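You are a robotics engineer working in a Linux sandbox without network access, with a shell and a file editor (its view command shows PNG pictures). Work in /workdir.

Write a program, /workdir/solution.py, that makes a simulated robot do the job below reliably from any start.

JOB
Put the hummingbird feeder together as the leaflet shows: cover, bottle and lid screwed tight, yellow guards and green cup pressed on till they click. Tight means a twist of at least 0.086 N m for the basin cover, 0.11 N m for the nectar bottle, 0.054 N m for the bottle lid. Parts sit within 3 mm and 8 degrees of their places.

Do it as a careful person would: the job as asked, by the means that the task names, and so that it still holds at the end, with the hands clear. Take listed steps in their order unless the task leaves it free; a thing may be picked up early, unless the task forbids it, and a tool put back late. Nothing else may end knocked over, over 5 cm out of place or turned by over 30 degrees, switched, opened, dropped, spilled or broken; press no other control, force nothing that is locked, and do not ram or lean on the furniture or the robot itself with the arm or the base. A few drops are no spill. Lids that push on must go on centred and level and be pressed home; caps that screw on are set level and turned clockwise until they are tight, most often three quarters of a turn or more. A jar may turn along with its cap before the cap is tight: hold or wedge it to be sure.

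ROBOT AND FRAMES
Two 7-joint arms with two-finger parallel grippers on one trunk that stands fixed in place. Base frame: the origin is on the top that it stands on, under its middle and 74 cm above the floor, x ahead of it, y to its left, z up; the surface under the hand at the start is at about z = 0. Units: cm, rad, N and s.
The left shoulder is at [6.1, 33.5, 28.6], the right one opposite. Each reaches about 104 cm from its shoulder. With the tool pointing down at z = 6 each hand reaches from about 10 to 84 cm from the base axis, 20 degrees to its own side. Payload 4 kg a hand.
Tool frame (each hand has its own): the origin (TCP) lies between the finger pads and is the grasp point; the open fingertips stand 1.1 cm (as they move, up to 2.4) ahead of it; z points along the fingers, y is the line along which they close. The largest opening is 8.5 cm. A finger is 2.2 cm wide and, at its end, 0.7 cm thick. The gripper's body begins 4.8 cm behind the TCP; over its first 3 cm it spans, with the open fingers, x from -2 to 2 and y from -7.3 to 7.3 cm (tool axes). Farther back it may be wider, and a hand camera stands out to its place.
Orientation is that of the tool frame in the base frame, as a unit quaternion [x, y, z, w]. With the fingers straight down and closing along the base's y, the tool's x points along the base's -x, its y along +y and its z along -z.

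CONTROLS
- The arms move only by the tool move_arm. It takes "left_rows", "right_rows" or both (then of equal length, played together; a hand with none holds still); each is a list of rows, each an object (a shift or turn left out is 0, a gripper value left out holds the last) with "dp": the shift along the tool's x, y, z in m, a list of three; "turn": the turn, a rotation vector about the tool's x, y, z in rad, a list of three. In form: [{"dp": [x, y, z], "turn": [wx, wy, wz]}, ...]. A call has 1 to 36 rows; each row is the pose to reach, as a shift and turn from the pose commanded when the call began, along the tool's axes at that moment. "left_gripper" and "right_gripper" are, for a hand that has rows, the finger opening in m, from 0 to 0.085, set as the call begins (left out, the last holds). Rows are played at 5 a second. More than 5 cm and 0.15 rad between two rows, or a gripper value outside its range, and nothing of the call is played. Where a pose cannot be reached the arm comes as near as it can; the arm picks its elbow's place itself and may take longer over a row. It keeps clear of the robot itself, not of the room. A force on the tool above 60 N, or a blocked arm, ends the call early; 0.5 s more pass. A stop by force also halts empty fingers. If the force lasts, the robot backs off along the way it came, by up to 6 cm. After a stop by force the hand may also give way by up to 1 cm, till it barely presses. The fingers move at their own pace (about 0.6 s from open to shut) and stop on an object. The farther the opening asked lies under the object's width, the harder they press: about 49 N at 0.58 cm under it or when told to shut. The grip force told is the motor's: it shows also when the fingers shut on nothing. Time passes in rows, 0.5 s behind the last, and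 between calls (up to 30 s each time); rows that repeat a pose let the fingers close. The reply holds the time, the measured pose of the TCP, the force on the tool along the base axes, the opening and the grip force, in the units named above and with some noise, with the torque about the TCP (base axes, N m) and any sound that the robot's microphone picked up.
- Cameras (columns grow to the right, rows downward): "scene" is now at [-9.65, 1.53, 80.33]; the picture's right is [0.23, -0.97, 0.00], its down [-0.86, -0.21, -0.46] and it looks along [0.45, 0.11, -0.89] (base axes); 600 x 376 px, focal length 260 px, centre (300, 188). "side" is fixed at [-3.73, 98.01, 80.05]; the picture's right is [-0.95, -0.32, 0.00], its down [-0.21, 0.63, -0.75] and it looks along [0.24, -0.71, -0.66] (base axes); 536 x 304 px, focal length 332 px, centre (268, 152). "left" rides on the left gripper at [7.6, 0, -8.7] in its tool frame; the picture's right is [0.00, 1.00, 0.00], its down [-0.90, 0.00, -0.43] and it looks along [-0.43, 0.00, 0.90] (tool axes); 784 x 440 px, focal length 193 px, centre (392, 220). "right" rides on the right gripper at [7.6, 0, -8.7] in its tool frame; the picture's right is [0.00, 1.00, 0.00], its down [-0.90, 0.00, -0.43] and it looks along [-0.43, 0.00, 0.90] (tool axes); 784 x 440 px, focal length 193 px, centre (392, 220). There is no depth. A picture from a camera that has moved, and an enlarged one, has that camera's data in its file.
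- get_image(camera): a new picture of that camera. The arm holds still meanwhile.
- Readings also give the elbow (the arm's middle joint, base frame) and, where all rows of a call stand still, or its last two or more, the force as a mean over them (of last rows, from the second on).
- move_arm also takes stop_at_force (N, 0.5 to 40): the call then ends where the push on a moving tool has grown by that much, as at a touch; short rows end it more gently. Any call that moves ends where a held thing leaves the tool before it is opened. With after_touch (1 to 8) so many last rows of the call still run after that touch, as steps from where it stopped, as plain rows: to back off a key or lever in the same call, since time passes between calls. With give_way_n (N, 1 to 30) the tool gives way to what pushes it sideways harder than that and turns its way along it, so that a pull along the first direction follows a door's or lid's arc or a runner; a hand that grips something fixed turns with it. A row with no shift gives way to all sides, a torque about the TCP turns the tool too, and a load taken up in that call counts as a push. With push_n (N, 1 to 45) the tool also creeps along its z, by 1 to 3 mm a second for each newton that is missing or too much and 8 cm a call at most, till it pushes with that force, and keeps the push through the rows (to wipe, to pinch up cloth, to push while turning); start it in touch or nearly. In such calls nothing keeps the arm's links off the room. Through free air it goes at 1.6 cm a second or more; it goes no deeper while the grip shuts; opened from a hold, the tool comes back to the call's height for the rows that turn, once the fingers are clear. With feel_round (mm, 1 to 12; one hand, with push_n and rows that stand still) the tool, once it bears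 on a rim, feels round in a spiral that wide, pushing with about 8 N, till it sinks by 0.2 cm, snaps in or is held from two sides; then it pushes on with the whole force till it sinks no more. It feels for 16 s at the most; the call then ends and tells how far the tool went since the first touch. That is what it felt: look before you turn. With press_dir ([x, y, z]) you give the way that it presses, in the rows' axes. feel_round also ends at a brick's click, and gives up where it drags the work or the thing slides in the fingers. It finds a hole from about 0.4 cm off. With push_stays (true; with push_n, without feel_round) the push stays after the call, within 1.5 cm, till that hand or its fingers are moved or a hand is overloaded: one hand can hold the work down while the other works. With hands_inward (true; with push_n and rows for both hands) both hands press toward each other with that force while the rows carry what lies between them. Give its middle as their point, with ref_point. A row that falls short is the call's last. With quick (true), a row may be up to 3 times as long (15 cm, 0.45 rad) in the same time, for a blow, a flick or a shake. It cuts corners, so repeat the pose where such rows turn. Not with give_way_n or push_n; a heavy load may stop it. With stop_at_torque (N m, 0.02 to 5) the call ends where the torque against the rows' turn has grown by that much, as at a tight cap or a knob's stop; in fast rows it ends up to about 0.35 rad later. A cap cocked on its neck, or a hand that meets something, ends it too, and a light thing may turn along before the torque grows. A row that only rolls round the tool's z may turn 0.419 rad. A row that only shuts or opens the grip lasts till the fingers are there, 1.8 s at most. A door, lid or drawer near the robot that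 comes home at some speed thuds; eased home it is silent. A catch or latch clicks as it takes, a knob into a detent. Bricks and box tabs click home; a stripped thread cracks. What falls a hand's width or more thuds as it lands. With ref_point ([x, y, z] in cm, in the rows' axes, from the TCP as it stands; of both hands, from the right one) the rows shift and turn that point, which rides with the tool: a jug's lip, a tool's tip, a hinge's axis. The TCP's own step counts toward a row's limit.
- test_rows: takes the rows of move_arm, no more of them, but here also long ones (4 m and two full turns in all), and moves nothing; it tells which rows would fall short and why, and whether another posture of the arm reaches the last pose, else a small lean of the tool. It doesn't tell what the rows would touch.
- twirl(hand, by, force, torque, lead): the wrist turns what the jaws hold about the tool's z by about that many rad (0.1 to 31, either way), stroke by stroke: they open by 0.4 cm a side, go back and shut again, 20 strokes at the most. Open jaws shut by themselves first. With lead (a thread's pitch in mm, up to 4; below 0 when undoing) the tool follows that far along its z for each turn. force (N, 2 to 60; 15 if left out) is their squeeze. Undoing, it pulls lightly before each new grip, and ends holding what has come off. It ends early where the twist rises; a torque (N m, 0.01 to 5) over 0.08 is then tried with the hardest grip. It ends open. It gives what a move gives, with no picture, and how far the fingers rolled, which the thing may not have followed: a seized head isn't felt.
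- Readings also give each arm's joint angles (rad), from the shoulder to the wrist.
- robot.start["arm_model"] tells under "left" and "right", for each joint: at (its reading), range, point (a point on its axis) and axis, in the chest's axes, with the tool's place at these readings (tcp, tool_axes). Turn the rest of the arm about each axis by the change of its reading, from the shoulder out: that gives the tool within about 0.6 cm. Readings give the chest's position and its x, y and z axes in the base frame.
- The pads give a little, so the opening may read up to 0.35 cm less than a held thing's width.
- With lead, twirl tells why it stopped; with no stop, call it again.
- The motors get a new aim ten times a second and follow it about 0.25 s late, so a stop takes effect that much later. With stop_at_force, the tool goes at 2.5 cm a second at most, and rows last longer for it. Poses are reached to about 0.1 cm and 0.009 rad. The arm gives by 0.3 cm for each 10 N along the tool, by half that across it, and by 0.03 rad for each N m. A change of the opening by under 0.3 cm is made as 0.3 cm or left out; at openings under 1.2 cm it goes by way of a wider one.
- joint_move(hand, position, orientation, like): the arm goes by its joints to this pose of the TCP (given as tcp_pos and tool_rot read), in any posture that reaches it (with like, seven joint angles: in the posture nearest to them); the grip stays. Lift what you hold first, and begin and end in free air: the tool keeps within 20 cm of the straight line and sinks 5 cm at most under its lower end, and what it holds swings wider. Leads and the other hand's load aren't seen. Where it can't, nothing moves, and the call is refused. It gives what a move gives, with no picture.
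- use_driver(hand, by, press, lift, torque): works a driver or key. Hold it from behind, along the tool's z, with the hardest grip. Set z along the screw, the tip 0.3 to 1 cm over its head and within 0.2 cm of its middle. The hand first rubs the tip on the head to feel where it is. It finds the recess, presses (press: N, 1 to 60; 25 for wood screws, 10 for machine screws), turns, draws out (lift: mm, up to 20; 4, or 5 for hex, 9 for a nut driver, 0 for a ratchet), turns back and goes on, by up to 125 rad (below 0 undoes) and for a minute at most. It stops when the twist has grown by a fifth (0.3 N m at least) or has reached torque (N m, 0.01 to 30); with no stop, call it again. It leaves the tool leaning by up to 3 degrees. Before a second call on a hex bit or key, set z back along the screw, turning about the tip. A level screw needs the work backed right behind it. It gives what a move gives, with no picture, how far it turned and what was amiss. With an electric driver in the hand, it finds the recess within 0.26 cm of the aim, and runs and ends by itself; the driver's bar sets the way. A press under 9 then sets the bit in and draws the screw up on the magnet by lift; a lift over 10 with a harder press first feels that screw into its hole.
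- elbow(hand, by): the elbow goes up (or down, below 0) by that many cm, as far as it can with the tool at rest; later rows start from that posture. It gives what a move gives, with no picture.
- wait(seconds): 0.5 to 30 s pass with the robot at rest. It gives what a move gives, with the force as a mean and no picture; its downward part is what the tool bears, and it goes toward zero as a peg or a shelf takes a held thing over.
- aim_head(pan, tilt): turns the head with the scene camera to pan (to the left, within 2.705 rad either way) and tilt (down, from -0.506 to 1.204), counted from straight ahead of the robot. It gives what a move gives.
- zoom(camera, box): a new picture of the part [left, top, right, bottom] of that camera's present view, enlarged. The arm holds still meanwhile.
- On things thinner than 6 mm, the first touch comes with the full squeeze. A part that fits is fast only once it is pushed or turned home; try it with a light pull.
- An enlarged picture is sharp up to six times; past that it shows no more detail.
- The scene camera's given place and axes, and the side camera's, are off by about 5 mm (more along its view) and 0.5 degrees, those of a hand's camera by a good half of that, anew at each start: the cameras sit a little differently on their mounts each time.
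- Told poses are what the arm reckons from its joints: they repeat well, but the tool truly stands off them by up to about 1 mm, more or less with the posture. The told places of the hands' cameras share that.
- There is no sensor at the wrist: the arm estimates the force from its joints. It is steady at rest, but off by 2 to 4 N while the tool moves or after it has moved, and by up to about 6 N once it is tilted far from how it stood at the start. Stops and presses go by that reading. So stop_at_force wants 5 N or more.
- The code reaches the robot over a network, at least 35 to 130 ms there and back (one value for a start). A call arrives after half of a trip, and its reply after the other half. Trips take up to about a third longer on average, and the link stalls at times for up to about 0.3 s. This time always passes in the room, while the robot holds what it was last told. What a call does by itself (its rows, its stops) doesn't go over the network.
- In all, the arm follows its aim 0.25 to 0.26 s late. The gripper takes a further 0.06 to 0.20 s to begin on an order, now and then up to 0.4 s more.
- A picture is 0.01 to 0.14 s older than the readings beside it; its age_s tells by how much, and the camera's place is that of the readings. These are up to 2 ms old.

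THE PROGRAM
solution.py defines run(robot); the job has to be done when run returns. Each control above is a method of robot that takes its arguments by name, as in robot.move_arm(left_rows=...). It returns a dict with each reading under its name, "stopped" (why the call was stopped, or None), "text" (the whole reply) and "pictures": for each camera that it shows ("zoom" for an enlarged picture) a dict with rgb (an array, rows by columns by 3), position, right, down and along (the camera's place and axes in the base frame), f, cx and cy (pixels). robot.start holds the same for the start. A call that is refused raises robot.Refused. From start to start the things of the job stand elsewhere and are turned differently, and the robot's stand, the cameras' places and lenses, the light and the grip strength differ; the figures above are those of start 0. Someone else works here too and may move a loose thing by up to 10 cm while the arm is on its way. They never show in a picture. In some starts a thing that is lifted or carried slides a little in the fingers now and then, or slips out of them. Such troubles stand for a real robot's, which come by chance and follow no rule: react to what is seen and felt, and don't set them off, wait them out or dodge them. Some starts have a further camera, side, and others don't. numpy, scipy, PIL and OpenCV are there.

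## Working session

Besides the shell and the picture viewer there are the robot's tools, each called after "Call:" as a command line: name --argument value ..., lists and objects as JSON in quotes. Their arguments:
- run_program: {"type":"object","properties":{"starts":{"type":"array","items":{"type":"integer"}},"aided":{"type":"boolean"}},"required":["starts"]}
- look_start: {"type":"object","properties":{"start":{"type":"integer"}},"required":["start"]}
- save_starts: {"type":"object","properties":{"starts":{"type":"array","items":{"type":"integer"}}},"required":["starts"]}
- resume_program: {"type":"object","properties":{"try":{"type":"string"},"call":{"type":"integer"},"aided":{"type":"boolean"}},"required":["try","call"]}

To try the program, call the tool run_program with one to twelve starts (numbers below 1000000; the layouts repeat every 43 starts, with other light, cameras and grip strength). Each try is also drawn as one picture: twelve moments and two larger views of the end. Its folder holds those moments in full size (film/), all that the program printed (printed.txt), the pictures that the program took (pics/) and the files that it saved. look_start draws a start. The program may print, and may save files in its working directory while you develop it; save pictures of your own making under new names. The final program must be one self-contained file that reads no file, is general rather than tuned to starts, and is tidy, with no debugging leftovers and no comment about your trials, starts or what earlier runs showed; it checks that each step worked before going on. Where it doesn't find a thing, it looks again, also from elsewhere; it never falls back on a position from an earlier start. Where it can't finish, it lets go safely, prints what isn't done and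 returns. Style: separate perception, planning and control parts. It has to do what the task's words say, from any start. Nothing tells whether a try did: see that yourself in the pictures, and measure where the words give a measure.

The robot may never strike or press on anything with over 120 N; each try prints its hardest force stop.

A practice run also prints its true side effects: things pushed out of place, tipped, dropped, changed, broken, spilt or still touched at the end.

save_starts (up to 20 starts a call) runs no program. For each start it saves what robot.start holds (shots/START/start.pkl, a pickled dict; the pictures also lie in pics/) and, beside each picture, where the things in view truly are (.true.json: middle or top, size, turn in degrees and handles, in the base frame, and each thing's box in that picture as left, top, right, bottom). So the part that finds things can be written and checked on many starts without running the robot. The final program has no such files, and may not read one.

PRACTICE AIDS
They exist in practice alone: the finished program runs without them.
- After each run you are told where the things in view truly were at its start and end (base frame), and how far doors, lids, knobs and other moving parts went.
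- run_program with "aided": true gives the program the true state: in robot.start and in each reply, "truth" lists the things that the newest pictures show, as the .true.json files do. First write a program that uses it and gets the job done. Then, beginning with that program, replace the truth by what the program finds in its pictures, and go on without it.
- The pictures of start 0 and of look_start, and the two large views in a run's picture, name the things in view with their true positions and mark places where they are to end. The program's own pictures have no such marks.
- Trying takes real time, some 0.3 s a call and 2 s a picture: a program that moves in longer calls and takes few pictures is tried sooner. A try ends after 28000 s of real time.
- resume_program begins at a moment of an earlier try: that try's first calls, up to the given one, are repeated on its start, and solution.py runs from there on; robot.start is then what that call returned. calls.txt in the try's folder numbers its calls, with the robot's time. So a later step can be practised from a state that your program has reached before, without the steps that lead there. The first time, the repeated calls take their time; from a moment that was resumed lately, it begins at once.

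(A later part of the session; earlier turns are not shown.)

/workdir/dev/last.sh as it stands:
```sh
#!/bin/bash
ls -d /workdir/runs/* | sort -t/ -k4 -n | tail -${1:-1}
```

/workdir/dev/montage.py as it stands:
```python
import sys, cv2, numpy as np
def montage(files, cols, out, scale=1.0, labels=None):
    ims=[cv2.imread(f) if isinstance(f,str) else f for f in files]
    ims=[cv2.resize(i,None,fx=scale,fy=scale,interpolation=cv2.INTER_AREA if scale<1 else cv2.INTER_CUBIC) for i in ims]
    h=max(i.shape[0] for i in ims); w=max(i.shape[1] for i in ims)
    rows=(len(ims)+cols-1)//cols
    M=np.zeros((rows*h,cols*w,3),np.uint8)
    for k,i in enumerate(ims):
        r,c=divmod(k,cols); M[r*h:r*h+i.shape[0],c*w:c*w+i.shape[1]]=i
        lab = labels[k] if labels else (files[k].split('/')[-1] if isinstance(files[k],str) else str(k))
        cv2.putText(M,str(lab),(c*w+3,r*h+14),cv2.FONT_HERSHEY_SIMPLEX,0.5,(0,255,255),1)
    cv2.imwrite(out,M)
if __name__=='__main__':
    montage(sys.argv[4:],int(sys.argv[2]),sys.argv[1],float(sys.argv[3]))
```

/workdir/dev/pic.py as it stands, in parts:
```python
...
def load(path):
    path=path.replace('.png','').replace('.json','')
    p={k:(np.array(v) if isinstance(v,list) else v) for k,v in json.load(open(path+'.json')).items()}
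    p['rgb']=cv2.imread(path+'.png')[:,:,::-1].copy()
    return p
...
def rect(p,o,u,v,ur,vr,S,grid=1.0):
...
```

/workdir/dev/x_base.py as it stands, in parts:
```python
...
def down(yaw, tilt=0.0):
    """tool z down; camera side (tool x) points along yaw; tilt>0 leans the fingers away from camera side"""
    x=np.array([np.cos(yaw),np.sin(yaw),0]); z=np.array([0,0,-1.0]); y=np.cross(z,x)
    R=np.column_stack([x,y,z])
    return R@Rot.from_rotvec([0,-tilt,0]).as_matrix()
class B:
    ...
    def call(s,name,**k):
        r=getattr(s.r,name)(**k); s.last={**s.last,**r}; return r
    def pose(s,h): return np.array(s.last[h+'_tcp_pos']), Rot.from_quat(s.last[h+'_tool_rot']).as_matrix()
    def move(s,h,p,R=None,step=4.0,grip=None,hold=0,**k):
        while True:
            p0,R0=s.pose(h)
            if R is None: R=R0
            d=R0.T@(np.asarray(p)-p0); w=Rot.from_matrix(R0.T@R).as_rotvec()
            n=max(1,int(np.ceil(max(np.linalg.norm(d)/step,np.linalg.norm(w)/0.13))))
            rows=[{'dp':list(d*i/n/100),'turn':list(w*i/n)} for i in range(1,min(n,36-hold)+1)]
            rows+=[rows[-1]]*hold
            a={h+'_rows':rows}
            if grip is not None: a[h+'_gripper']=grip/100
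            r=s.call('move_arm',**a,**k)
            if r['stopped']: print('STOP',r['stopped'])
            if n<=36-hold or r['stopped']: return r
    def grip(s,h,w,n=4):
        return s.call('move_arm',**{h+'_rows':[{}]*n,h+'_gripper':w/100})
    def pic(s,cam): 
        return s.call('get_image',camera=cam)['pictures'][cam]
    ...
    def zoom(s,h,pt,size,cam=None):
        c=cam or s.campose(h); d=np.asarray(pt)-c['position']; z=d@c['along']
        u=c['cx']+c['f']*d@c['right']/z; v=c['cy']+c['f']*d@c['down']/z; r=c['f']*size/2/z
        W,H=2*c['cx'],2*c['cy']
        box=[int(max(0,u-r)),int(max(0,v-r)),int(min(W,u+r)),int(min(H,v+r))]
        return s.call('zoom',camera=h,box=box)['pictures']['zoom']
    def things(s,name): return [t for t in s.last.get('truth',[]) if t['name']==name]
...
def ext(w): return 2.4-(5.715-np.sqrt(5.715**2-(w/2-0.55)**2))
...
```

Call:
run_program --starts '[0]' --aided true

```text
start 0: the program ran to its end; ended at 49 s after 47 calls; force stops 0; side effects: feeder basin is still touched; picture: runs/008_start0/film.png
truly, at the start (base frame, cm): feeder basin middle [32.6, 19.2, 1.7], turned -111.0 degrees; perch ring middle [36.8, 41.0, 0.5], turned 106.0 degrees; port flower middle [51.0, -4.2, 0.4], turned 167.0 degrees; port flower middle [26.0, -25.6, 0.4], turned -123.0 degrees; port flower middle [52.5, -13.0, 0.4], turned -135.0 degrees; port flower middle [27.4, 2.6, 0.4], turned 2.0 degrees; seal ring middle [43.2, 3.5, 1.5], turned -79.0 degrees; basin cover middle [30.6, 60.6, 1.5], turned 168.0 degrees; bee guard middle [36.5, 8.0, 0.7], turned 98.0 degrees; bee guard middle [22.5, 6.1, 0.7], turned -76.0 degrees; bee guard middle [27.3, 7.9, 0.7], turned 96.0 degrees; nectar bottle middle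 [46.4, -31.1, 2.6], turned 13.0 degrees; bottle lid middle [39.9, -7.5, 1.2], turned -120.0 degrees; ant moat middle [24.1, -17.0, 2.4], turned 40.0 degrees; drying block middle [43.2, 3.5, 0.7], turned -79.0 degrees; leaflet middle [61.6, 25.0, 13.3], turned -94.0 degrees
truly, at the end (base frame, cm): feeder basin middle [34.1, 19.9, 1.7], turned -122.0 degrees; perch ring middle [34.1, 19.9, 2.1], turned 103.0 degrees; port flower middle [51.0, -4.2, 0.4], turned 167.0 degrees; port flower middle [26.0, -25.6, 0.4], turned -123.0 degrees; port flower middle [52.5, -13.0, 0.4], turned -135.0 degrees; port flower middle [27.4, 2.6, 0.4], turned 2.0 degrees; seal ring middle [43.2, 3.5, 1.5], turned -79.0 degrees; basin cover middle [40.6, 61.3, 1.5], turned 168.0 degrees; bee guard middle [36.5, 8.0, 0.7], turned 98.0 degrees; bee guard middle [22.5, 6.1, 0.7], turned -76.0 degrees; bee guard middle [27.3, 7.9, 0.7], turned 96.0 degrees; nectar bottle middle [46.4, -31.1, 2.6], turned 13.0 degrees; bottle lid middle [39.9, -7.5, 1.2], turned -120.0 degrees; ant moat middle [24.1, -17.0, 2.4], turned 40.0 degrees; drying block middle [43.2, 3.5, 0.7], turned -79.0 degrees; leaflet middle [61.6, 25.0, 13.3], turned -94.0 degrees
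oulder); short by 0.0 cm and 0.035 rad) | left joints allow a turn about the tool's z of: [0.0, -6.109]
   truth {'name': 'feeder basin', 'centre': [34.1, 19.9, 1.7], 'yaw': -122.0, 'tilt': 0, 'foot_top_z': [0.0, 3.4]}
   truth {'name': 'basin cover', 'centre': [40.6, 61.3, 1.5], 'yaw': 168.0, 'tilt': 0, 'foot_top_z': [0.0, 2.9]}
turn5 t 46.5 p [32.38, 18.83, 2.96] F [-2.9, -8.9, 19.6] T [0.06, -0.32, 0.02] w 0.0 g 39.4 None
    left hand out of reach, approached as far as the arm can: row 1 (row 1: joint 6, 7 at its end (1 is at the shoulder); short by 0.0 cm and 0.087 rad) | left joints allow a turn about the tool's z of: [0.0, -6.109]
   truth {'name': 'feeder basin', 'centre': [34.1, 19.9, 1.7], 'yaw': -122.0, 'tilt': 0, 'foot_top_z': [0.0, 3.4]}
   truth {'name': 'basin cover', 'centre': [40.6, 61.3, 1.5], 'yaw': 168.0, 'tilt': 0, 'foot_top_z': [0.0, 2.9]}
turn6 t 47.3 p [32.37, 18.82, 2.96] F [-0.8, -7.2, 16.6] T [0.06, -0.37, 0.0] w 0.0 g 39.2 None
    left hand out of reach, approached as far as the arm can: row 1 (row 1: joint 6, 7 at its end (1 is at the shoulder); short by 0.0 cm and 0.087 rad) | left joints allow a turn about the tool's z of: [0.0, -6.109]
   truth {'name': 'feeder basin', 'centre': [34.1, 19.9, 1.7], 'yaw': -122.0, 'tilt': 0, 'foot_top_z': [0.0, 3.4]}
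   truth {'name': 'basin cover', 'centre': [40.6, 61.3, 1.5], 'yaw': 168.0, 'tilt': 0, 'foot_top_z': [0.0, 2.9]}
turn7 t 48.2 p [32.35, 18.83, 2.96] F [1.4, -6.3, 16.1] T [-0.05, -0.34, 0.06] w 0.0 g 38.5 None
    left hand out of reach, approached as far as the arm can: row 1 (row 1: joint 6, 7 at its end (1 is at the shoulder); short by 0.0 cm and 0.087 rad) | left joints allow a turn about the tool's z of: [0.0, -6.109]
   truth {'name': 'feeder basin', 'centre': [34.1, 19.9, 1.7], 'yaw': -122.0, 'tilt': 0, 'foot_top_z': [0.0, 3.4]}
   truth {'name': 'basin cover', 'centre': [40.6, 61.3, 1.5], 'yaw': 168.0, 'tilt': 0, 'foot_top_z': [0.0, 2.9]}
turn8 t 49.0 p [32.27, 18.88, 2.96] F [4.9, -4.2, 12.4] T [-0.03, -0.32, -0.14] w 0.0 g 39.4 None
    left hand out of reach, approached as far as the arm can: row 1 (row 1: joint 6, 7 at its end (1 is at the shoulder); short by 0.0 cm and 0.087 rad) | left joints allow a turn about the tool's z of: [0.0, -6.109]
   truth {'name': 'feeder basin', 'centre': [34.1, 19.9, 1.7], 'yaw': -122.0, 'tilt': 0, 'foot_top_z': [0.0, 3.4]}
   truth {'name': 'basin cover', 'centre': [40.6, 61.3, 1.5], 'yaw': 168.0, 'tilt': 0, 'foot_top_z': [0.0, 2.9]}
```

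```bash
cd /workdir; R=$(dev/last.sh); echo $R; head -40 $R/printed.txt; python3 dev/montage.py view/m.png 3 0.7 $R/pics/*zoom.png $(ls $R/pics/*left.png | sed -n '2p;3p;5p;7p')
```

```text
/workdir/runs/008_start0
ring t 8.3 p [34.52, 48.99, 2.53] F [-0.5, -0.8, 2.0] T [0.19, -0.05, 0.01] w 1.77 g 0.3 None
shut t 10.2 p [34.52, 49.0, 2.55] F [-0.4, -0.8, 2.6] T [0.06, -0.03, 0.02] w 0.69 g 47.7 None
   truth {'name': 'perch ring', 'centre': [36.9, 40.9, 5.5], 'yaw': 106.0, 'tilt': 0, 'foot_top_z': [5.0, 6.0]}
   truth {'name': 'perch ring', 'centre': [32.7, 19.1, 5.5], 'yaw': 106.0, 'tilt': 0, 'foot_top_z': [5.0, 6.0]}
STOP stopped in row 9 (left hand): the force on the tool changed by as much as was asked; the commanded pose now lies on the row's line, as far along as the tool got
down t 15.7 p [30.36, 27.21, 4.08] F [-1.0, -0.9, 0.5] T [0.18, -0.12, 0.08] w 0.69 g 48.0 stopped in row 9 (left hand): the force on the tool changed by as much as was asked; the commanded pose now lies on the row's line, as far along as the tool got
    left joints allow a turn about the tool's z of: [1.745, -6.283] | stopped in row 9 (left hand): the force on the tool changed by as much as was asked; the commanded pose now lies on the row's line, as far along as the tool got
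   truth {'name': 'feeder basin', 'centre': [32.7, 19.2, 1.7], 'yaw': -111.0, 'tilt': 0, 'foot_top_z': [0.0, 3.4]}
   truth {'name': 'perch ring', 'centre': [32.7, 19.2, 2.1], 'yaw': 106.0, 'tilt': 0, 'foot_top_z': [1.6, 2.6]}
cover t 25.0 p [30.62, 60.57, 3.86] F [-0.2, -1.2, 2.1] T [0.13, 0.07, -0.06] w 3.61 g 0.0 None
shut t 27.1 p [30.63, 60.58, 3.87] F [-0.1, -1.4, 2.1] T [0.15, 0.08, -0.05] w 0.0 g 39.3 None
   truth {'name': 'basin cover', 'centre': [40.6, 61.3, 1.5], 'yaw': 168.0, 'tilt': 0, 'foot_top_z': [0.0, 2.9]}
   truth {'name': 'basin cover', 'centre': [40.6, 61.3, 1.5], 'yaw': 168.0, 'tilt': 0, 'foot_top_z': [0.0, 2.9]}
over t 32.6 p [32.59, 19.13, 7.87] F [0.5, -0.8, 2.1] T [-0.01, 0.16, 0.17] w 0.0 g 39.9 None
down t 36.7 p [32.47, 19.2, 5.36] F [-0.4, -0.4, 0.5] T [0.06, 0.07, -0.04] w 0.0 g 39.3 None
    left joints allow a turn about the tool's z of: [2.269, -6.283]
   truth {'name': 'feeder basin', 'centre': [32.7, 19.2, 1.7], 'yaw': -111.0, 'tilt': 0, 'foot_top_z': [0.0, 3.4]}
   truth {'name': 'basin cover', 'centre': [40.6, 61.3, 1.5], 'yaw': 168.0, 'tilt': 0, 'foot_top_z': [0.0, 2.9]}
turn0 t 38.6 p [32.52, 19.2, 4.19] F [-2.0, -2.0, 2.7] T [0.27, -0.18, 0.01] w 0.0 g 39.4 None
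    left joints allow a turn about the tool's z of: [1.745, -6.283]
   truth {'name': 'feeder basin', 'centre': [32.7, 19.2, 1.7], 'yaw': -111.0, 'tilt': 0, 'foot_top_z': [0.0, 3.4]}
   truth {'name': 'basin cover', 'centre': [40.6, 61.3, 1.5], 'yaw': 168.0, 'tilt': 0, 'foot_top_z': [0.0, 2.9]}
turn1 t 40.5 p [32.47, 19.18, 3.18] F [-0.9, -2.0, 1.6] T [0.28, 0.0, -0.01] w 0.0 g 39.4 None
    left joints allow a turn about the tool's z of: [1.047, -6.283]
   truth {'name': 'feeder basin', 'centre': [32.7, 19.2, 1.7], 'yaw': -111.0, 'tilt': 0, 'foot_top_z': [0.0, 3.4]}
   truth {'name': 'basin cover', 'centre': [40.6, 61.3, 1.5], 'yaw': 168.0, 'tilt': 0, 'foot_top_z': [0.0, 2.9]}
turn2 t 42.3 p [32.46, 19.1, 2.96] F [-2.8, -0.7, 8.8] T [0.05, 0.12, 0.07] w 0.0 g 39.1 None
    left joints allow a turn about the tool's z of: [0.524, -6.283]
   truth {'name': 'feeder basin', 'centre': [32.7, 19.2, 1.7], 'yaw': -111.0, 'tilt': 0, 'foot_top_z': [0.0, 3.4]}
   truth {'name': 'basin cover', 'centre': [40.6, 61.3, 1.5], 'yaw': 168.0, 'tilt': 0, 'foot_top_z': [0.0, 2.9]}
turn3 t 44.3 p [32.48, 18.92, 2.97] F [-2.1, -4.8, 6.2] T [0.14, -0.33, -0.05] w 0.0 g 39.0 None
    left joints allow a turn about the tool's z of: [0.0, -6.283]
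   truth {'name': 'feeder basin', 'centre': [32.7, 19.2, 1.7], 'yaw': -111.0, 'tilt': 0, 'foot_top_z': [0.0, 3.4]}
   truth {'name': 'basin cover', 'centre': [40.6, 61.3, 1.5], 'yaw': 168.0, 'tilt': 0, 'foot_top_z': [0.0, 2.9]}
turn4 t 45.6 p [32.29, 18.59, 2.99] F [-5.9, -12.6, 21.0] T [0.11, -0.25, 0.02] w 0.0 g 38.9 None
    left hand out of reach, approached as far as the arm can: row 2 (row 2: joint 6, 7 at its end (1 is at the shoulder); short by 0.0 cm and 0.035 rad) | left joints allow a turn about the tool's z of: [0.0, -6.109]
   truth {'name': 'feeder basin', 'centre': [34.1, 19.9, 1.7], 'yaw': -122.0, 'tilt': 0, 'foot_top_z': [0.0, 3.4]}
   truth {'name': 'basin cover', 'centre': [40.6, 61.3, 1.5], 'yaw': 168.0, 'tilt': 0, 'foot_top_z': [0.0, 2.9]}
turn5 t 46.5 p [32.38, 18.83, 2.96] F [-2.9, -8.9, 19.6] T [0.06, -0.32, 0.02] w 0.0 g 39.4 None
    left hand out of reach, approached as far as the arm can: row 1 (row 1: joint 6, 7 at its end (1 is at the shoulder); short by 0.0 cm and 0.087 rad) | left joints allow a turn about the tool's z of: [0.0, -6.109]
```

View /workdir/view/m.png

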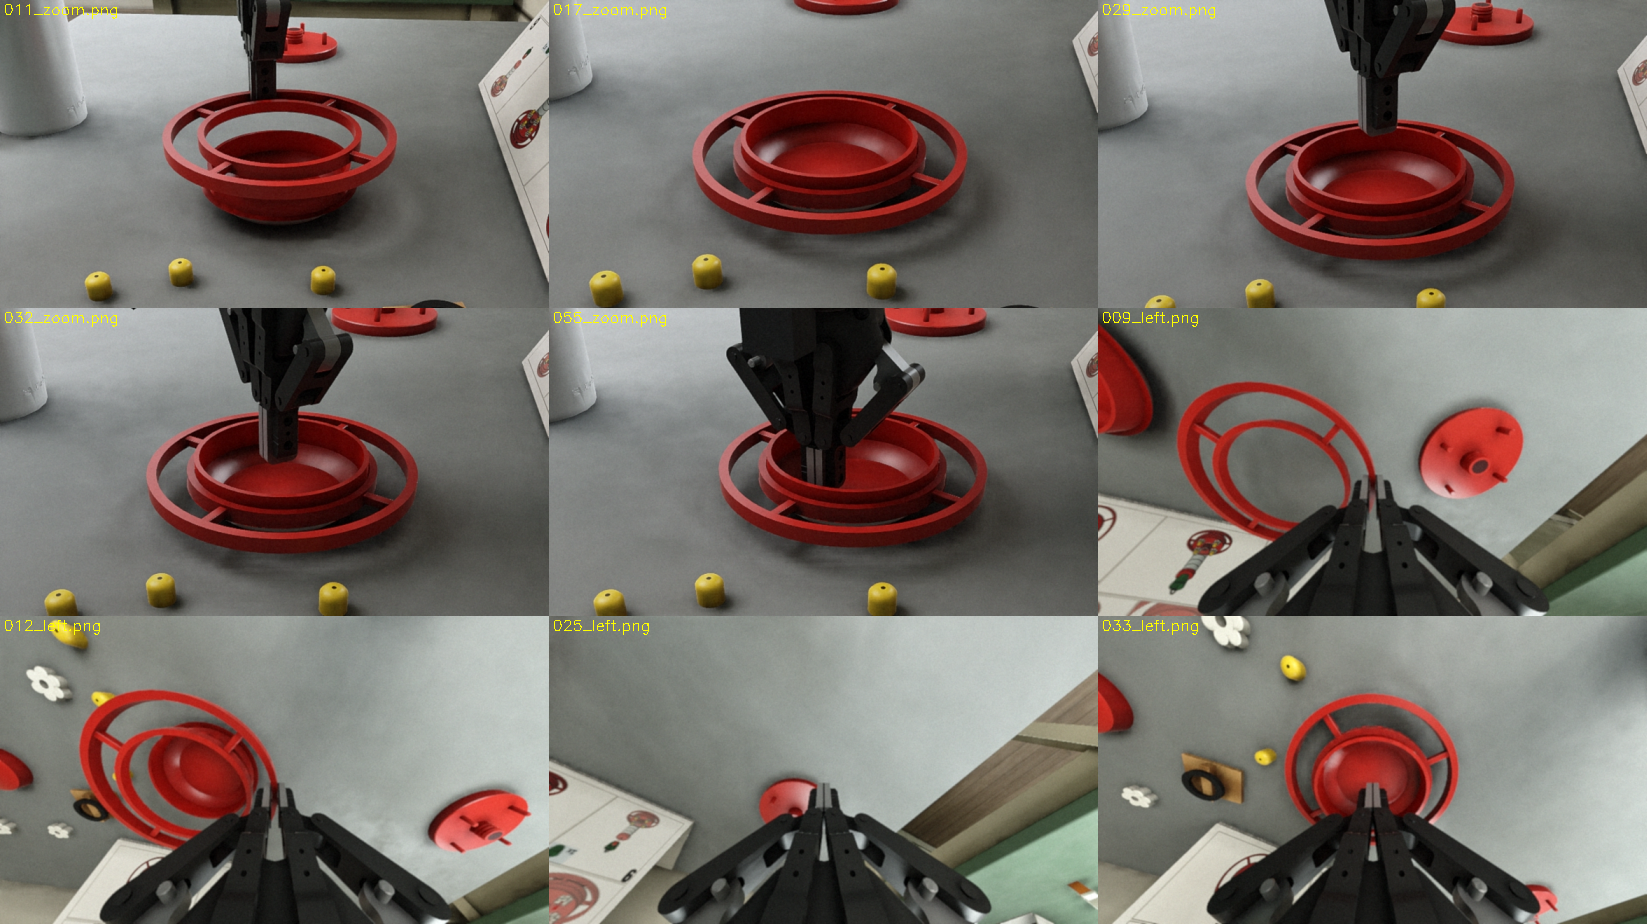

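```bash
cd /workdir; sed -n '14,19p' runs/008_start0/calls.txt; cat >> dev/x_base.py <<'EOF'
def find(b,h,name,near=None):
    b.pic(h); c=b.things(name)
    if near is not None: c.sort(key=lambda t:np.linalg.norm(np.array(t['centre'][:2])-np.array(near)[:2]))
    return np.array(c[0]['centre'])*[1,1,0], c[0]
def tr(b,*names):
    print('    ',' ; '.join('%s %s y%s t%s z%s'%(t['name'].split()[-1],t['centre'],t['yaw'],t['tilt'],t['foot_top_z'])+''.join(' %s=%s'%(k,v) for k,v in t.items() if k not in('name','centre','yaw','tilt','foot_top_z','size','box')) for t in b.last.get('truth',[]) if t['name'] in names))
def st(b,h,tag=''):
    l=b.last; print(tag,'t',l['t'],'p',l[h+'_tcp_pos'],'F',l[h+'_ft_force'],'T',l[h+'_torque'],'w',l[h+'_grip_width'],'g',l[h+'_grasp_force'],'j7',l[h+'_joint angles'][6])
def extra(r):
    skip=('t:','left_','right_','chest','head','left joints allow','right joints allow')
    s=' | '.join(l for l in r['text'].split('\n') if not l.startswith(skip))
    if s: print('    >>',s)
EOF
sed -i "s/            if r\['stopped'\]: print('STOP',r\['stopped'\])/            if r['stopped'] and 'as was asked' not in r['stopped']: print('STOP',r['stopped'])/" dev/x_base.py
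cat dev/x_base.py > solution.py; cat >> solution.py <<'EOF'
def run(robot):
    b=B(robot); h='left'; o='right'
    C,_=find(b,o,'feeder basin'); cov=np.array([30.6,60.6,0]); z=1.5+ext(2.3)
    b.move(h,cov+[0,0,10],down(np.radians(213)),grip=3.6); cov,t=find(b,h,'basin cover')
    R=down(np.radians(t['yaw']+135)); b.move(h,cov+[0,0,8],R); cov,t=find(b,h,'basin cover')
    b.move(h,cov+[0,0,z+2]); b.move(h,cov+[0,0,z],step=0.7); st(b,h,'cover')
    b.grip(h,0,6); st(b,h,'shut'); b.move(h,cov+[0,0,z+6]); b.pic(h); tr(b,'basin cover')
    b.move(h,C+[0,0,z+6],R); b.move(h,C+[0,0,z+4],R); b.zoom(o,C+[0,0,4],20); b.pic(h); tr(b,'basin cover'); st(b,h,'over')
    r=b.move(h,C+[0,0,z+1.5],step=0.2,stop_at_force=6); st(b,h,'down'); extra(r)
    b.zoom(o,C+[0,0,3],20); b.pic(h); tr(b,'basin cover','feeder basin')
    for i in range(8):
        r=b.call('move_arm',left_rows=[{'turn':[0,0,0.08*k]} for k in range(1,7)],push_n=10); st(b,h,'turn%d'%i); extra(r)
        b.pic(h); tr(b,'basin cover','feeder basin')
    b.zoom(o,C+[0,0,3],20)
EOF
```

```text
14 18.7 s zoom
15 18.7 s get_image
16 21.9 s move_arm
17 23.8 s move_arm
18 25.0 s move_arm
19 27.1 s move_arm
```

Call:
resume_program --try "008_start0" --call 16 --aided true

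```text
start 0: the program ran to its end; ended at 56 s after 34 calls; force stops 0; side effects: feeder cover is still touched; picture: runs/009_start0/film.png
truly, at the start (base frame, cm): feeder basin middle [32.6, 19.2, 1.7], turned -111.0 degrees; perch ring middle [36.8, 41.0, 0.5], turned 106.0 degrees; port flower middle [51.0, -4.2, 0.4], turned 167.0 degrees; port flower middle [26.0, -25.6, 0.4], turned -123.0 degrees; port flower middle [52.5, -13.0, 0.4], turned -135.0 degrees; port flower middle [27.4, 2.6, 0.4], turned 2.0 degrees; seal ring middle [43.2, 3.5, 1.5], turned -79.0 degrees; basin cover middle [30.6, 60.6, 1.5], turned 168.0 degrees; bee guard middle [36.5, 8.0, 0.7], turned 98.0 degrees; bee guard middle [22.5, 6.1, 0.7], turned -76.0 degrees; bee guard middle [27.3, 7.9, 0.7], turned 96.0 degrees; nectar bottle middle [46.4, -31.1, 2.6], turned 13.0 degrees; bottle lid middle [39.9, -7.5, 1.2], turned -120.0 degrees; ant moat middle [24.1, -17.0, 2.4], turned 40.0 degrees; drying block middle [43.2, 3.5, 0.7], turned -79.0 degrees; leaflet middle [61.6, 25.0, 13.3], turned -94.0 degrees
truly, at the end (base frame, cm): feeder basin middle [32.8, 19.0, 1.7], turned -113.0 degrees; perch ring middle [32.8, 19.0, 2.1], turned 104.0 degrees; port flower middle [51.0, -4.2, 0.4], turned 167.0 degrees; port flower middle [26.0, -25.6, 0.4], turned -123.0 degrees; port flower middle [52.5, -13.0, 0.4], turned -135.0 degrees; port flower middle [27.4, 2.6, 0.4], turned 2.0 degrees; seal ring middle [43.2, 3.5, 1.5], turned -79.0 degrees; basin cover middle [32.8, 19.0, 4.2], turned -54.0 degrees; bee guard middle [36.5, 8.0, 0.7], turned 98.0 degrees; bee guard middle [22.5, 6.1, 0.7], turned -76.0 degrees; bee guard middle [27.3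, 7.9, 0.7], turned 96.0 degrees; nectar bottle middle [46.4, -31.1, 2.6], turned 13.0 degrees; bottle lid middle [39.9, -7.5, 1.2], turned -120.0 degrees; ant moat middle [24.1, -17.0, 2.4], turned 40.0 degrees; drying block middle [43.2, 3.5, 0.7], turned -79.0 degrees; leaflet middle [61.6, 25.0, 13.3], turned -94.0 degrees
cover t 29.1 p [40.73, 61.36, 3.97] F [-1.4, -1.0, 1.1] T [0.07, -0.12, -0.05] w 3.61 g 0.0 j7 1.377
shut t 31.3 p [40.74, 61.37, 3.97] F [-1.4, -0.7, 1.3] T [0.0, -0.15, -0.07] w 2.6 g 48.8 j7 1.377
     cover [40.7, 61.3, 7.3] y167.0 t0 z[5.9, 8.8]
     cover [32.7, 19.1, 5.4] y166.0 t0 z[3.9, 6.8]
over t 38.2 p [32.62, 19.12, 7.9] F [-1.4, -1.8, 1.2] T [0.24, -0.18, 0.08] w 2.6 g 49.1 j7 0.213
down t 40.4 p [32.69, 19.2, 6.97] F [-1.5, -0.6, 1.6] T [0.05, -0.15, 0.0] w 2.6 g 48.7 j7 0.202
    >> stopped in row 7 (left hand): the force on the tool changed by as much as was asked; the commanded pose now lies on the row's line, as far along as the tool got
     basin [32.7, 19.2, 1.7] y-111.0 t0 z[0.0, 3.4] ; cover [32.7, 19.2, 4.4] y166.0 t0 z[3.0, 5.9]
turn0 t 42.4 p [32.76, 19.1, 6.92] F [1.0, 0.9, 8.5] T [0.07, 0.24, -0.02] w 2.6 g 48.6 j7 0.531
     basin [32.8, 19.1, 1.7] y-113.0 t0 z[0.0, 3.4] ; cover [32.8, 19.1, 4.4] y139.0 t0 z[2.9, 5.9]
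turn1 t 44.2 p [32.76, 19.07, 6.88] F [-0.2, 0.0, 8.1] T [0.27, -0.02, 0.08] w 2.6 g 48.6 j7 0.871
     basin [32.8, 19.1, 1.7] y-113.0 t0 z[0.0, 3.4] ; cover [32.8, 19.1, 4.4] y112.0 t0 z[2.9, 5.8]
turn2 t 46.2 p [32.77, 19.06, 6.87] F [-2.0, 0.9, 7.2] T [0.03, 0.04, -0.13] w 2.6 g 48.6 j7 1.216
     basin [32.8, 19.1, 1.7] y-113.0 t0 z[0.0, 3.4] ; cover [32.8, 19.1, 4.3] y84.0 t0 z[2.9, 5.8]
turn3 t 48.0 p [32.77, 19.05, 6.84] F [-2.3, 1.3, 7.6] T [-0.05, -0.15, 0.01] w 2.6 g 48.8 j7 1.574
     basin [32.8, 19.0, 1.7] y-113.0 t0 z[0.0, 3.4] ; cover [32.8, 19.0, 4.3] y56.0 t0 z[2.9, 5.8]
turn4 t 49.9 p [32.77, 19.06, 6.8] F [-0.5, 0.3, 9.7] T [0.15, -0.14, 0.18] w 2.6 g 48.5 j7 1.944
     basin [32.8, 19.0, 1.7] y-113.0 t0 z[0.0, 3.4] ; cover [32.8, 19.0, 4.3] y29.0 t0 z[2.8, 5.7]
turn5 t 51.7 p [32.78, 19.05, 6.78] F [-0.1, 0.2, 10.1] T [-0.13, -0.01, -0.15] w 2.6 g 48.4 j7 2.335
     basin [32.8, 19.0, 1.7] y-113.0 t0 z[0.0, 3.4] ; cover [32.8, 19.0, 4.3] y2.0 t0 z[2.8, 5.7]
turn6 t 53.5 p [32.79, 19.05, 6.75] F [0.0, -1.1, 8.7] T [0.32, 0.06, -0.13] w 2.6 g 48.3 j7 2.747
     basin [32.8, 19.0, 1.7] y-113.0 t0 z[0.0, 3.4] ; cover [32.8, 19.0, 4.2] y-26.0 t0 z[2.8, 5.7]
turn7 t 55.4 p [32.8, 19.07, 6.73] F [-0.3, 0.2, 9.3] T [0.13, 0.21, 0.09] w 2.6 g 48.7 j7 3.091
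     basin [32.8, 19.0, 1.7] y-113.0 t0 z[0.0, 3.4] ; cover [32.8, 19.0, 4.2] y-54.0 t0 z[2.7, 5.6]
```

```bash
cd /workdir; R=$(dev/last.sh); echo $R; head -12 $R/printed.txt
```

```text
/workdir/runs/009_start0
cover t 29.1 p [40.73, 61.36, 3.97] F [-1.4, -1.0, 1.1] T [0.07, -0.12, -0.05] w 3.61 g 0.0 j7 1.377
shut t 31.3 p [40.74, 61.37, 3.97] F [-1.4, -0.7, 1.3] T [0.0, -0.15, -0.07] w 2.6 g 48.8 j7 1.377
     cover [40.7, 61.3, 7.3] y167.0 t0 z[5.9, 8.8]
     cover [32.7, 19.1, 5.4] y166.0 t0 z[3.9, 6.8]
over t 38.2 p [32.62, 19.12, 7.9] F [-1.4, -1.8, 1.2] T [0.24, -0.18, 0.08] w 2.6 g 49.1 j7 0.213
down t 40.4 p [32.69, 19.2, 6.97] F [-1.5, -0.6, 1.6] T [0.05, -0.15, 0.0] w 2.6 g 48.7 j7 0.202
    >> stopped in row 7 (left hand): the force on the tool changed by as much as was asked; the commanded pose now lies on the row's line, as far along as the tool got
     basin [32.7, 19.2, 1.7] y-111.0 t0 z[0.0, 3.4] ; cover [32.7, 19.2, 4.4] y166.0 t0 z[3.0, 5.9]
turn0 t 42.4 p [32.76, 19.1, 6.92] F [1.0, 0.9, 8.5] T [0.07, 0.24, -0.02] w 2.6 g 48.6 j7 0.531
     basin [32.8, 19.1, 1.7] y-113.0 t0 z[0.0, 3.4] ; cover [32.8, 19.1, 4.4] y139.0 t0 z[2.9, 5.9]
turn1 t 44.2 p [32.76, 19.07, 6.88] F [-0.2, 0.0, 8.1] T [0.27, -0.02, 0.08] w 2.6 g 48.6 j7 0.871
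     basin [32.8, 19.1, 1.7] y-113.0 t0 z[0.0, 3.4] ; cover [32.8, 19.1, 4.4] y112.0 t0 z[2.9, 5.8]
```

```bash
cd /workdir; tail -2 runs/009_start0/calls.txt; cat dev/x_base.py > solution.py; cat >> solution.py <<'EOF'
def run(robot):
    b=B(robot); h='left'; o='right'
    for i in range(4):
        r=b.call('twirl',hand=h,by=2.0,force=40,torque=0.2,lead=3.5); st(b,h,'twirl%d'%i); extra(r)
        b.pic(o); tr(b,'basin cover','feeder basin','perch ring')
    b.zoom(o,[32.8,19,3],20)
EOF
```

```text
49 55.5 s get_image
50 55.5 s zoom
```

Call:
resume_program --try "009_start0" --call 49 --aided true

```text
start 0: the program ran to its end; ended at 141 s after 9 calls; force stops 0; side effects: none; picture: runs/010_start0/film.png
truly, at the start (base frame, cm): feeder basin middle [32.6, 19.2, 1.7], turned -111.0 degrees; perch ring middle [36.8, 41.0, 0.5], turned 106.0 degrees; port flower middle [51.0, -4.2, 0.4], turned 167.0 degrees; port flower middle [26.0, -25.6, 0.4], turned -123.0 degrees; port flower middle [52.5, -13.0, 0.4], turned -135.0 degrees; port flower middle [27.4, 2.6, 0.4], turned 2.0 degrees; seal ring middle [43.2, 3.5, 1.5], turned -79.0 degrees; basin cover middle [30.6, 60.6, 1.5], turned 168.0 degrees; bee guard middle [36.5, 8.0, 0.7], turned 98.0 degrees; bee guard middle [22.5, 6.1, 0.7], turned -76.0 degrees; bee guard middle [27.3, 7.9, 0.7], turned 96.0 degrees; nectar bottle middle [46.4, -31.1, 2.6], turned 13.0 degrees; bottle lid middle [39.9, -7.5, 1.2], turned -120.0 degrees; ant moat middle [24.1, -17.0, 2.4], turned 40.0 degrees; drying block middle [43.2, 3.5, 0.7], turned -79.0 degrees; leaflet middle [61.6, 25.0, 13.3], turned -94.0 degrees
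truly, at the end (base frame, cm): feeder basin middle [32.5, 18.3, 1.7], turned -64.0 degrees; perch ring middle [32.5, 18.3, 2.1], turned 154.0 degrees; port flower middle [51.0, -4.2, 0.4], turned 167.0 degrees; port flower middle [26.0, -25.6, 0.4], turned -123.0 degrees; port flower middle [52.5, -13.0, 0.4], turned -135.0 degrees; port flower middle [27.4, 2.6, 0.4], turned 2.0 degrees; seal ring middle [43.2, 3.5, 1.5], turned -79.0 degrees; basin cover middle [32.5, 18.3, 4.0], turned -152.0 degrees; bee guard middle [36.5, 8.0, 0.7], turned 98.0 degrees; bee guard middle [22.5, 6.1, 0.7], turned -76.0 degrees; bee guard middle [27.3, 7.9, 0.7], turned 96.0 degrees; nectar bottle middle [46.4, -31.1, 2.6], turned 13.0 degrees; bottle lid middle [39.9, -7.5, 1.2], turned -120.0 degrees; ant moat middle [24.1, -17.0, 2.4], turned 40.0 degrees; drying block middle [43.2, 3.5, 0.7], turned -79.0 degrees; leaflet middle [61.6, 25.0, 13.3], turned -94.0 degrees
twirl0 t 79.5 p [32.89, 19.0, 6.73] F [-1.1, -1.3, 1.1] T [0.1, 0.04, -0.13] w 3.84 g 0.0 j7 2.058
    >> fingers rolled: 2.007 | strokes: 3
     basin [32.8, 19.0, 1.7] y-134.0 t0 z[0.0, 3.4] ; ring [32.8, 19.0, 2.1] y83.0 t0 z[1.6, 2.6] ; cover [32.8, 19.0, 4.1] y-169.0 t0 z[2.6, 5.5]
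twirl1 t 102.1 p [32.92, 18.9, 6.74] F [0.5, -1.9, 0.3] T [0.2, 0.3, -0.07] w 3.84 g 0.0 j7 1.976
    >> fingers rolled: 2.007 | strokes: 3
     basin [32.9, 18.9, 1.7] y165.0 t0 z[0.0, 3.4] ; ring [32.8, 18.9, 2.1] y22.0 t0 z[1.6, 2.6] ; cover [32.9, 18.9, 4.0] y77.0 t0 z[2.6, 5.5]
twirl2 t 125.3 p [32.6, 18.73, 6.79] F [-0.8, -1.1, 1.8] T [0.17, 0.22, 0.04] w 3.84 g 0.1 j7 1.89
    >> fingers rolled: 2.007 | strokes: 3
     basin [32.9, 18.6, 1.7] y50.0 t0 z[0.0, 3.4] ; ring [32.9, 18.6, 2.1] y-93.0 t0 z[1.6, 2.6] ; cover [32.9, 18.6, 4.0] y-38.0 t0 z[2.6, 5.5]
twirl3 t 140.6 p [32.33, 18.69, 6.94] F [-0.3, -1.3, 0.4] T [0.07, 0.01, -0.05] w 3.84 g 0.0 j7 2.719
    >> fingers rolled: 2.007 | strokes: 2
     basin [32.5, 18.3, 1.7] y-64.0 t0 z[0.0, 3.4] ; ring [32.5, 18.3, 2.1] y154.0 t0 z[1.6, 2.6] ; cover [32.5, 18.3, 4.0] y-152.0 t0 z[2.6, 5.5]
```

```bash
cd /workdir; tail -1 runs/010_start0/calls.txt; cat dev/x_base.py > solution.py; cat >> solution.py <<'EOF'
def run(robot):
    b=B(robot); h='left'; o='right'
    C,t=find(b,o,'basin cover')
    p,R=b.pose(h); b.move(h,C+[0,0,12]); 
    for tq in (0.03,0.06,0.12,0.25):
        r=b.call('move_arm',left_rows=[{'turn':[0,0,-0.08*k]} for k in range(1,11)],stop_at_torque=tq); print(tq,r['stopped'],r['left_torque'])
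    for i in range(2): r=b.call('wait',seconds=1); print(r['left_torque'],r['left_ft_force'])
    b.move(h,C+[0,0,6.5],step=2); b.grip(h,0,6); st(b,h)
    for n,tq in ((10,0.15),(10,0.3),(20,0.3),(30,0.3),(30,0.5),(40,1.0)):
        r=b.call('move_arm',left_rows=[{}]*3+[{'turn':[0,0,0.03*k]} for k in range(1,16)],push_n=n,stop_at_torque=tq); st(b,h,'push%d tq%.2f'%(n,tq)); extra(r)
        b.zoom(o,C+[0,0,3],20); b.pic(o); tr(b,'basin cover','feeder basin')
EOF
```

```text
58 140.7 s zoom
```

Call:
resume_program --try "010_start0" --call 57 --aided true

```text
start 0: the program ran to its end; ended at 178 s after 28 calls; force stops 0; side effects: feeder cover is still touched; picture: runs/011_start0/film.png
truly, at the start (base frame, cm): feeder basin middle [32.6, 19.2, 1.7], turned -111.0 degrees; perch ring middle [36.8, 41.0, 0.5], turned 106.0 degrees; port flower middle [51.0, -4.2, 0.4], turned 167.0 degrees; port flower middle [26.0, -25.6, 0.4], turned -123.0 degrees; port flower middle [52.5, -13.0, 0.4], turned -135.0 degrees; port flower middle [27.4, 2.6, 0.4], turned 2.0 degrees; seal ring middle [43.2, 3.5, 1.5], turned -79.0 degrees; basin cover middle [30.6, 60.6, 1.5], turned 168.0 degrees; bee guard middle [36.5, 8.0, 0.7], turned 98.0 degrees; bee guard middle [22.5, 6.1, 0.7], turned -76.0 degrees; bee guard middle [27.3, 7.9, 0.7], turned 96.0 degrees; nectar bottle middle [46.4, -31.1, 2.6], turned 13.0 degrees; bottle lid middle [39.9, -7.5, 1.2], turned -120.0 degrees; ant moat middle [24.1, -17.0, 2.4], turned 40.0 degrees; drying block middle [43.2, 3.5, 0.7], turned -79.0 degrees; leaflet middle [61.6, 25.0, 13.3], turned -94.0 degrees
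truly, at the end (base frame, cm): feeder basin middle [32.7, 18.2, 1.7], turned -93.0 degrees; perch ring middle [32.7, 18.1, 2.1], turned 124.0 degrees; port flower middle [51.0, -4.2, 0.4], turned 167.0 degrees; port flower middle [26.0, -25.6, 0.4], turned -123.0 degrees; port flower middle [52.5, -13.0, 0.4], turned -135.0 degrees; port flower middle [27.4, 2.6, 0.4], turned 2.0 degrees; seal ring middle [43.2, 3.5, 1.5], turned -79.0 degrees; basin cover middle [32.7, 18.2, 4.0], turned 179.0 degrees; bee guard middle [36.5, 8.0, 0.7], turned 98.0 degrees; bee guard middle [22.5, 6.1, 0.7], turned -76.0 degrees; bee guard middle [27.3, 7.9, 0.7], turned 96.0 degrees; nectar bottle middle [46.4, -31.1, 2.6], turned 13.0 degrees; bottle lid middle [39.9, -7.5, 1.2], turned -120.0 degrees; ant moat middle [24.1, -17.0, 2.4], turned 40.0 degrees; drying block middle [43.2, 3.5, 0.7], turned -79.0 degrees; leaflet middle [61.6, 25.0, 13.3], turned -94.0 degrees
0.03 None [-0.04, 0.02, -0.05]
0.06 stopped in row 6 (left hand): the torque grew by the amount asked; the commanded pose is now the measured one [0.11, 0.2, -0.06]
0.12 None [0.15, -0.13, 0.06]
0.25 None [-0.17, -0.06, -0.14]
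[-0.17, -0.05, -0.14] [-0.5, -0.4, 1.2]
[-0.17, -0.07, -0.14] [-0.6, -0.3, 1.1]
 t 158.1 p [32.45, 18.25, 6.52] F [-0.1, -0.7, 1.1] T [0.14, -0.1, 0.04] w 2.55 g 49.4 j7 0.621
push10 tq0.15 t 159.6 p [32.44, 18.22, 6.52] F [-0.6, -2.0, 1.7] T [0.26, -0.07, 0.1] w 2.55 g 48.6 j7 0.621
    >> stopped in row 5 (left hand): the torque grew by the amount asked; the commanded pose is now the measured one
     basin [32.5, 18.2, 1.7] y-64.0 t0 z[0.0, 3.4] ; cover [32.5, 18.2, 4.0] y-152.0 t0 z[2.6, 5.5]
push10 tq0.30 t 164.7 p [32.5, 18.24, 6.52] F [-2.3, -1.3, 10.0] T [0.33, 0.01, 0.09] w 2.55 g 48.7 j7 0.937
     basin [32.6, 18.2, 1.7] y-89.0 t0 z[0.0, 3.4] ; cover [32.6, 18.2, 4.0] y-177.0 t0 z[2.6, 5.5]
push20 tq0.30 t 166.6 p [32.45, 18.29, 6.49] F [-1.8, 0.3, 0.6] T [0.1, -0.05, 0.05] w 2.55 g 48.8 j7 0.951
    >> stopped in row 6 (left hand): the torque grew by the amount asked; the commanded pose is now the measured one
     basin [32.5, 18.3, 1.7] y-89.0 t0 z[0.0, 3.4] ; cover [32.5, 18.3, 4.0] y-177.0 t0 z[2.6, 5.5]
push30 tq0.30 t 168.4 p [32.46, 18.22, 6.43] F [-1.7, -0.9, -0.1] T [0.12, -0.11, 0.04] w 2.55 g 48.7 j7 0.942
    >> stopped in row 6 (left hand): the torque grew by the amount asked; the commanded pose is now the measured one
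     basin [32.6, 18.2, 1.7] y-88.0 t0 z[0.0, 3.4] ; cover [32.6, 18.2, 4.0] y-175.0 t0 z[2.6, 5.5]
push30 tq0.50 t 172.1 p [32.53, 18.2, 6.15] F [-0.1, -0.5, 2.3] T [0.1, 0.14, 0.09] w 2.6 g 48.6 j7 1.044
    >> stopped in row 9 (left hand): the torque grew by the amount asked; the commanded pose is now the measured one
     basin [32.6, 18.2, 1.7] y-88.0 t0 z[0.0, 3.4] ; cover [32.6, 18.2, 4.0] y-176.0 t0 z[2.6, 5.5]
push40 tq1.00 t 177.8 p [32.39, 18.02, 6.15] F [-2.4, 0.1, 3.3] T [0.03, -0.08, -0.09] w 2.55 g 48.8 j7 1.264
    >> stopped in row 16 (left hand): the torque grew by the amount asked; the commanded pose is now the measured one
     basin [32.7, 18.2, 1.7] y-93.0 t0 z[0.0, 3.4] ; cover [32.7, 18.2, 4.0] y179.0 t0 z[2.6, 5.5]
```

```bash
cd /workdir
cat > dev/per.py <<'EOF'
import numpy as np, cv2
from scipy.optimize import least_squares
from scipy.spatial.transform import Rotation as Rot
def rotm(w): return Rot.from_rotvec(w).as_matrix()
class View:
    def __init__(s,p):
        s.rgb=p['rgb']; s.c=np.array(p['position'],float); s.R=np.column_stack([p['right'],p['down'],p['along']]); s.f=p['f']; s.pp=np.array([p['cx'],p['cy']])-0.5
    def project(s,X,mount=np.zeros(6)):
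        d=((X-s.c)@s.R-mount[:3])@rotm(mount[3:])
        return s.pp+s.f*d[...,:2]/d[...,2:]
def circle(r,z,n=48,c=(0,0)):
    a=np.arange(n)*2*np.pi/n
    return np.column_stack([c[0]+r*np.cos(a),c[1]+r*np.sin(a),np.full(n,z)])
def sample(img,uv):
    uv=np.asarray(uv,np.float32)
    return cv2.remap(img,uv[...,0],uv[...,1],cv2.INTER_LINEAR,borderMode=cv2.BORDER_REPLICATE)
EOF
cat > /tmp/a.py <<'EOF'
import sys; sys.path.insert(0,'dev')
from pic import *; from montage import montage
D='runs/006_start0/pics/'; E='runs/007_start0/pics/'
def top(f,c,w,S,yaw=0,h=None,g=1):
    p=load(f); a=np.radians(yaw); h=h or w
    return rect(p,c,[np.cos(a),np.sin(a),0],[-np.sin(a),np.cos(a),0],(-w,w),(-h,h),S,g)
show=np.array([35,13.7,35.6])
def sidev(f,o,w,h,S,g=0.5):
    p=load(f); return rect(p,o,[-1,0,0],[0,0,1],(-w,w),(-h,h),S,g)
ims=[top(D+'025_zoom',[30.6,60.6,2.9],6.3,48,168,5.5),top(D+'042_zoom',[27.4,2.6,0.8],2,150,2,1.75,0.5),top(D+'052_zoom',[43.2,3.5,1.7],3.5,86,-79,3,0.5),
 sidev(E+'071_zoom',show+[0,0,0.8],3.5,3,86),sidev(E+'074_zoom',show+[0,0,-0.5],3.5,3,86),sidev(E+'091_zoom',show+[0,3.2,0.8],3,2.6,100)]
montage(ims,3,'view/m.png')
EOF
python3 /tmp/a.py
```

```text
(no output)
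```

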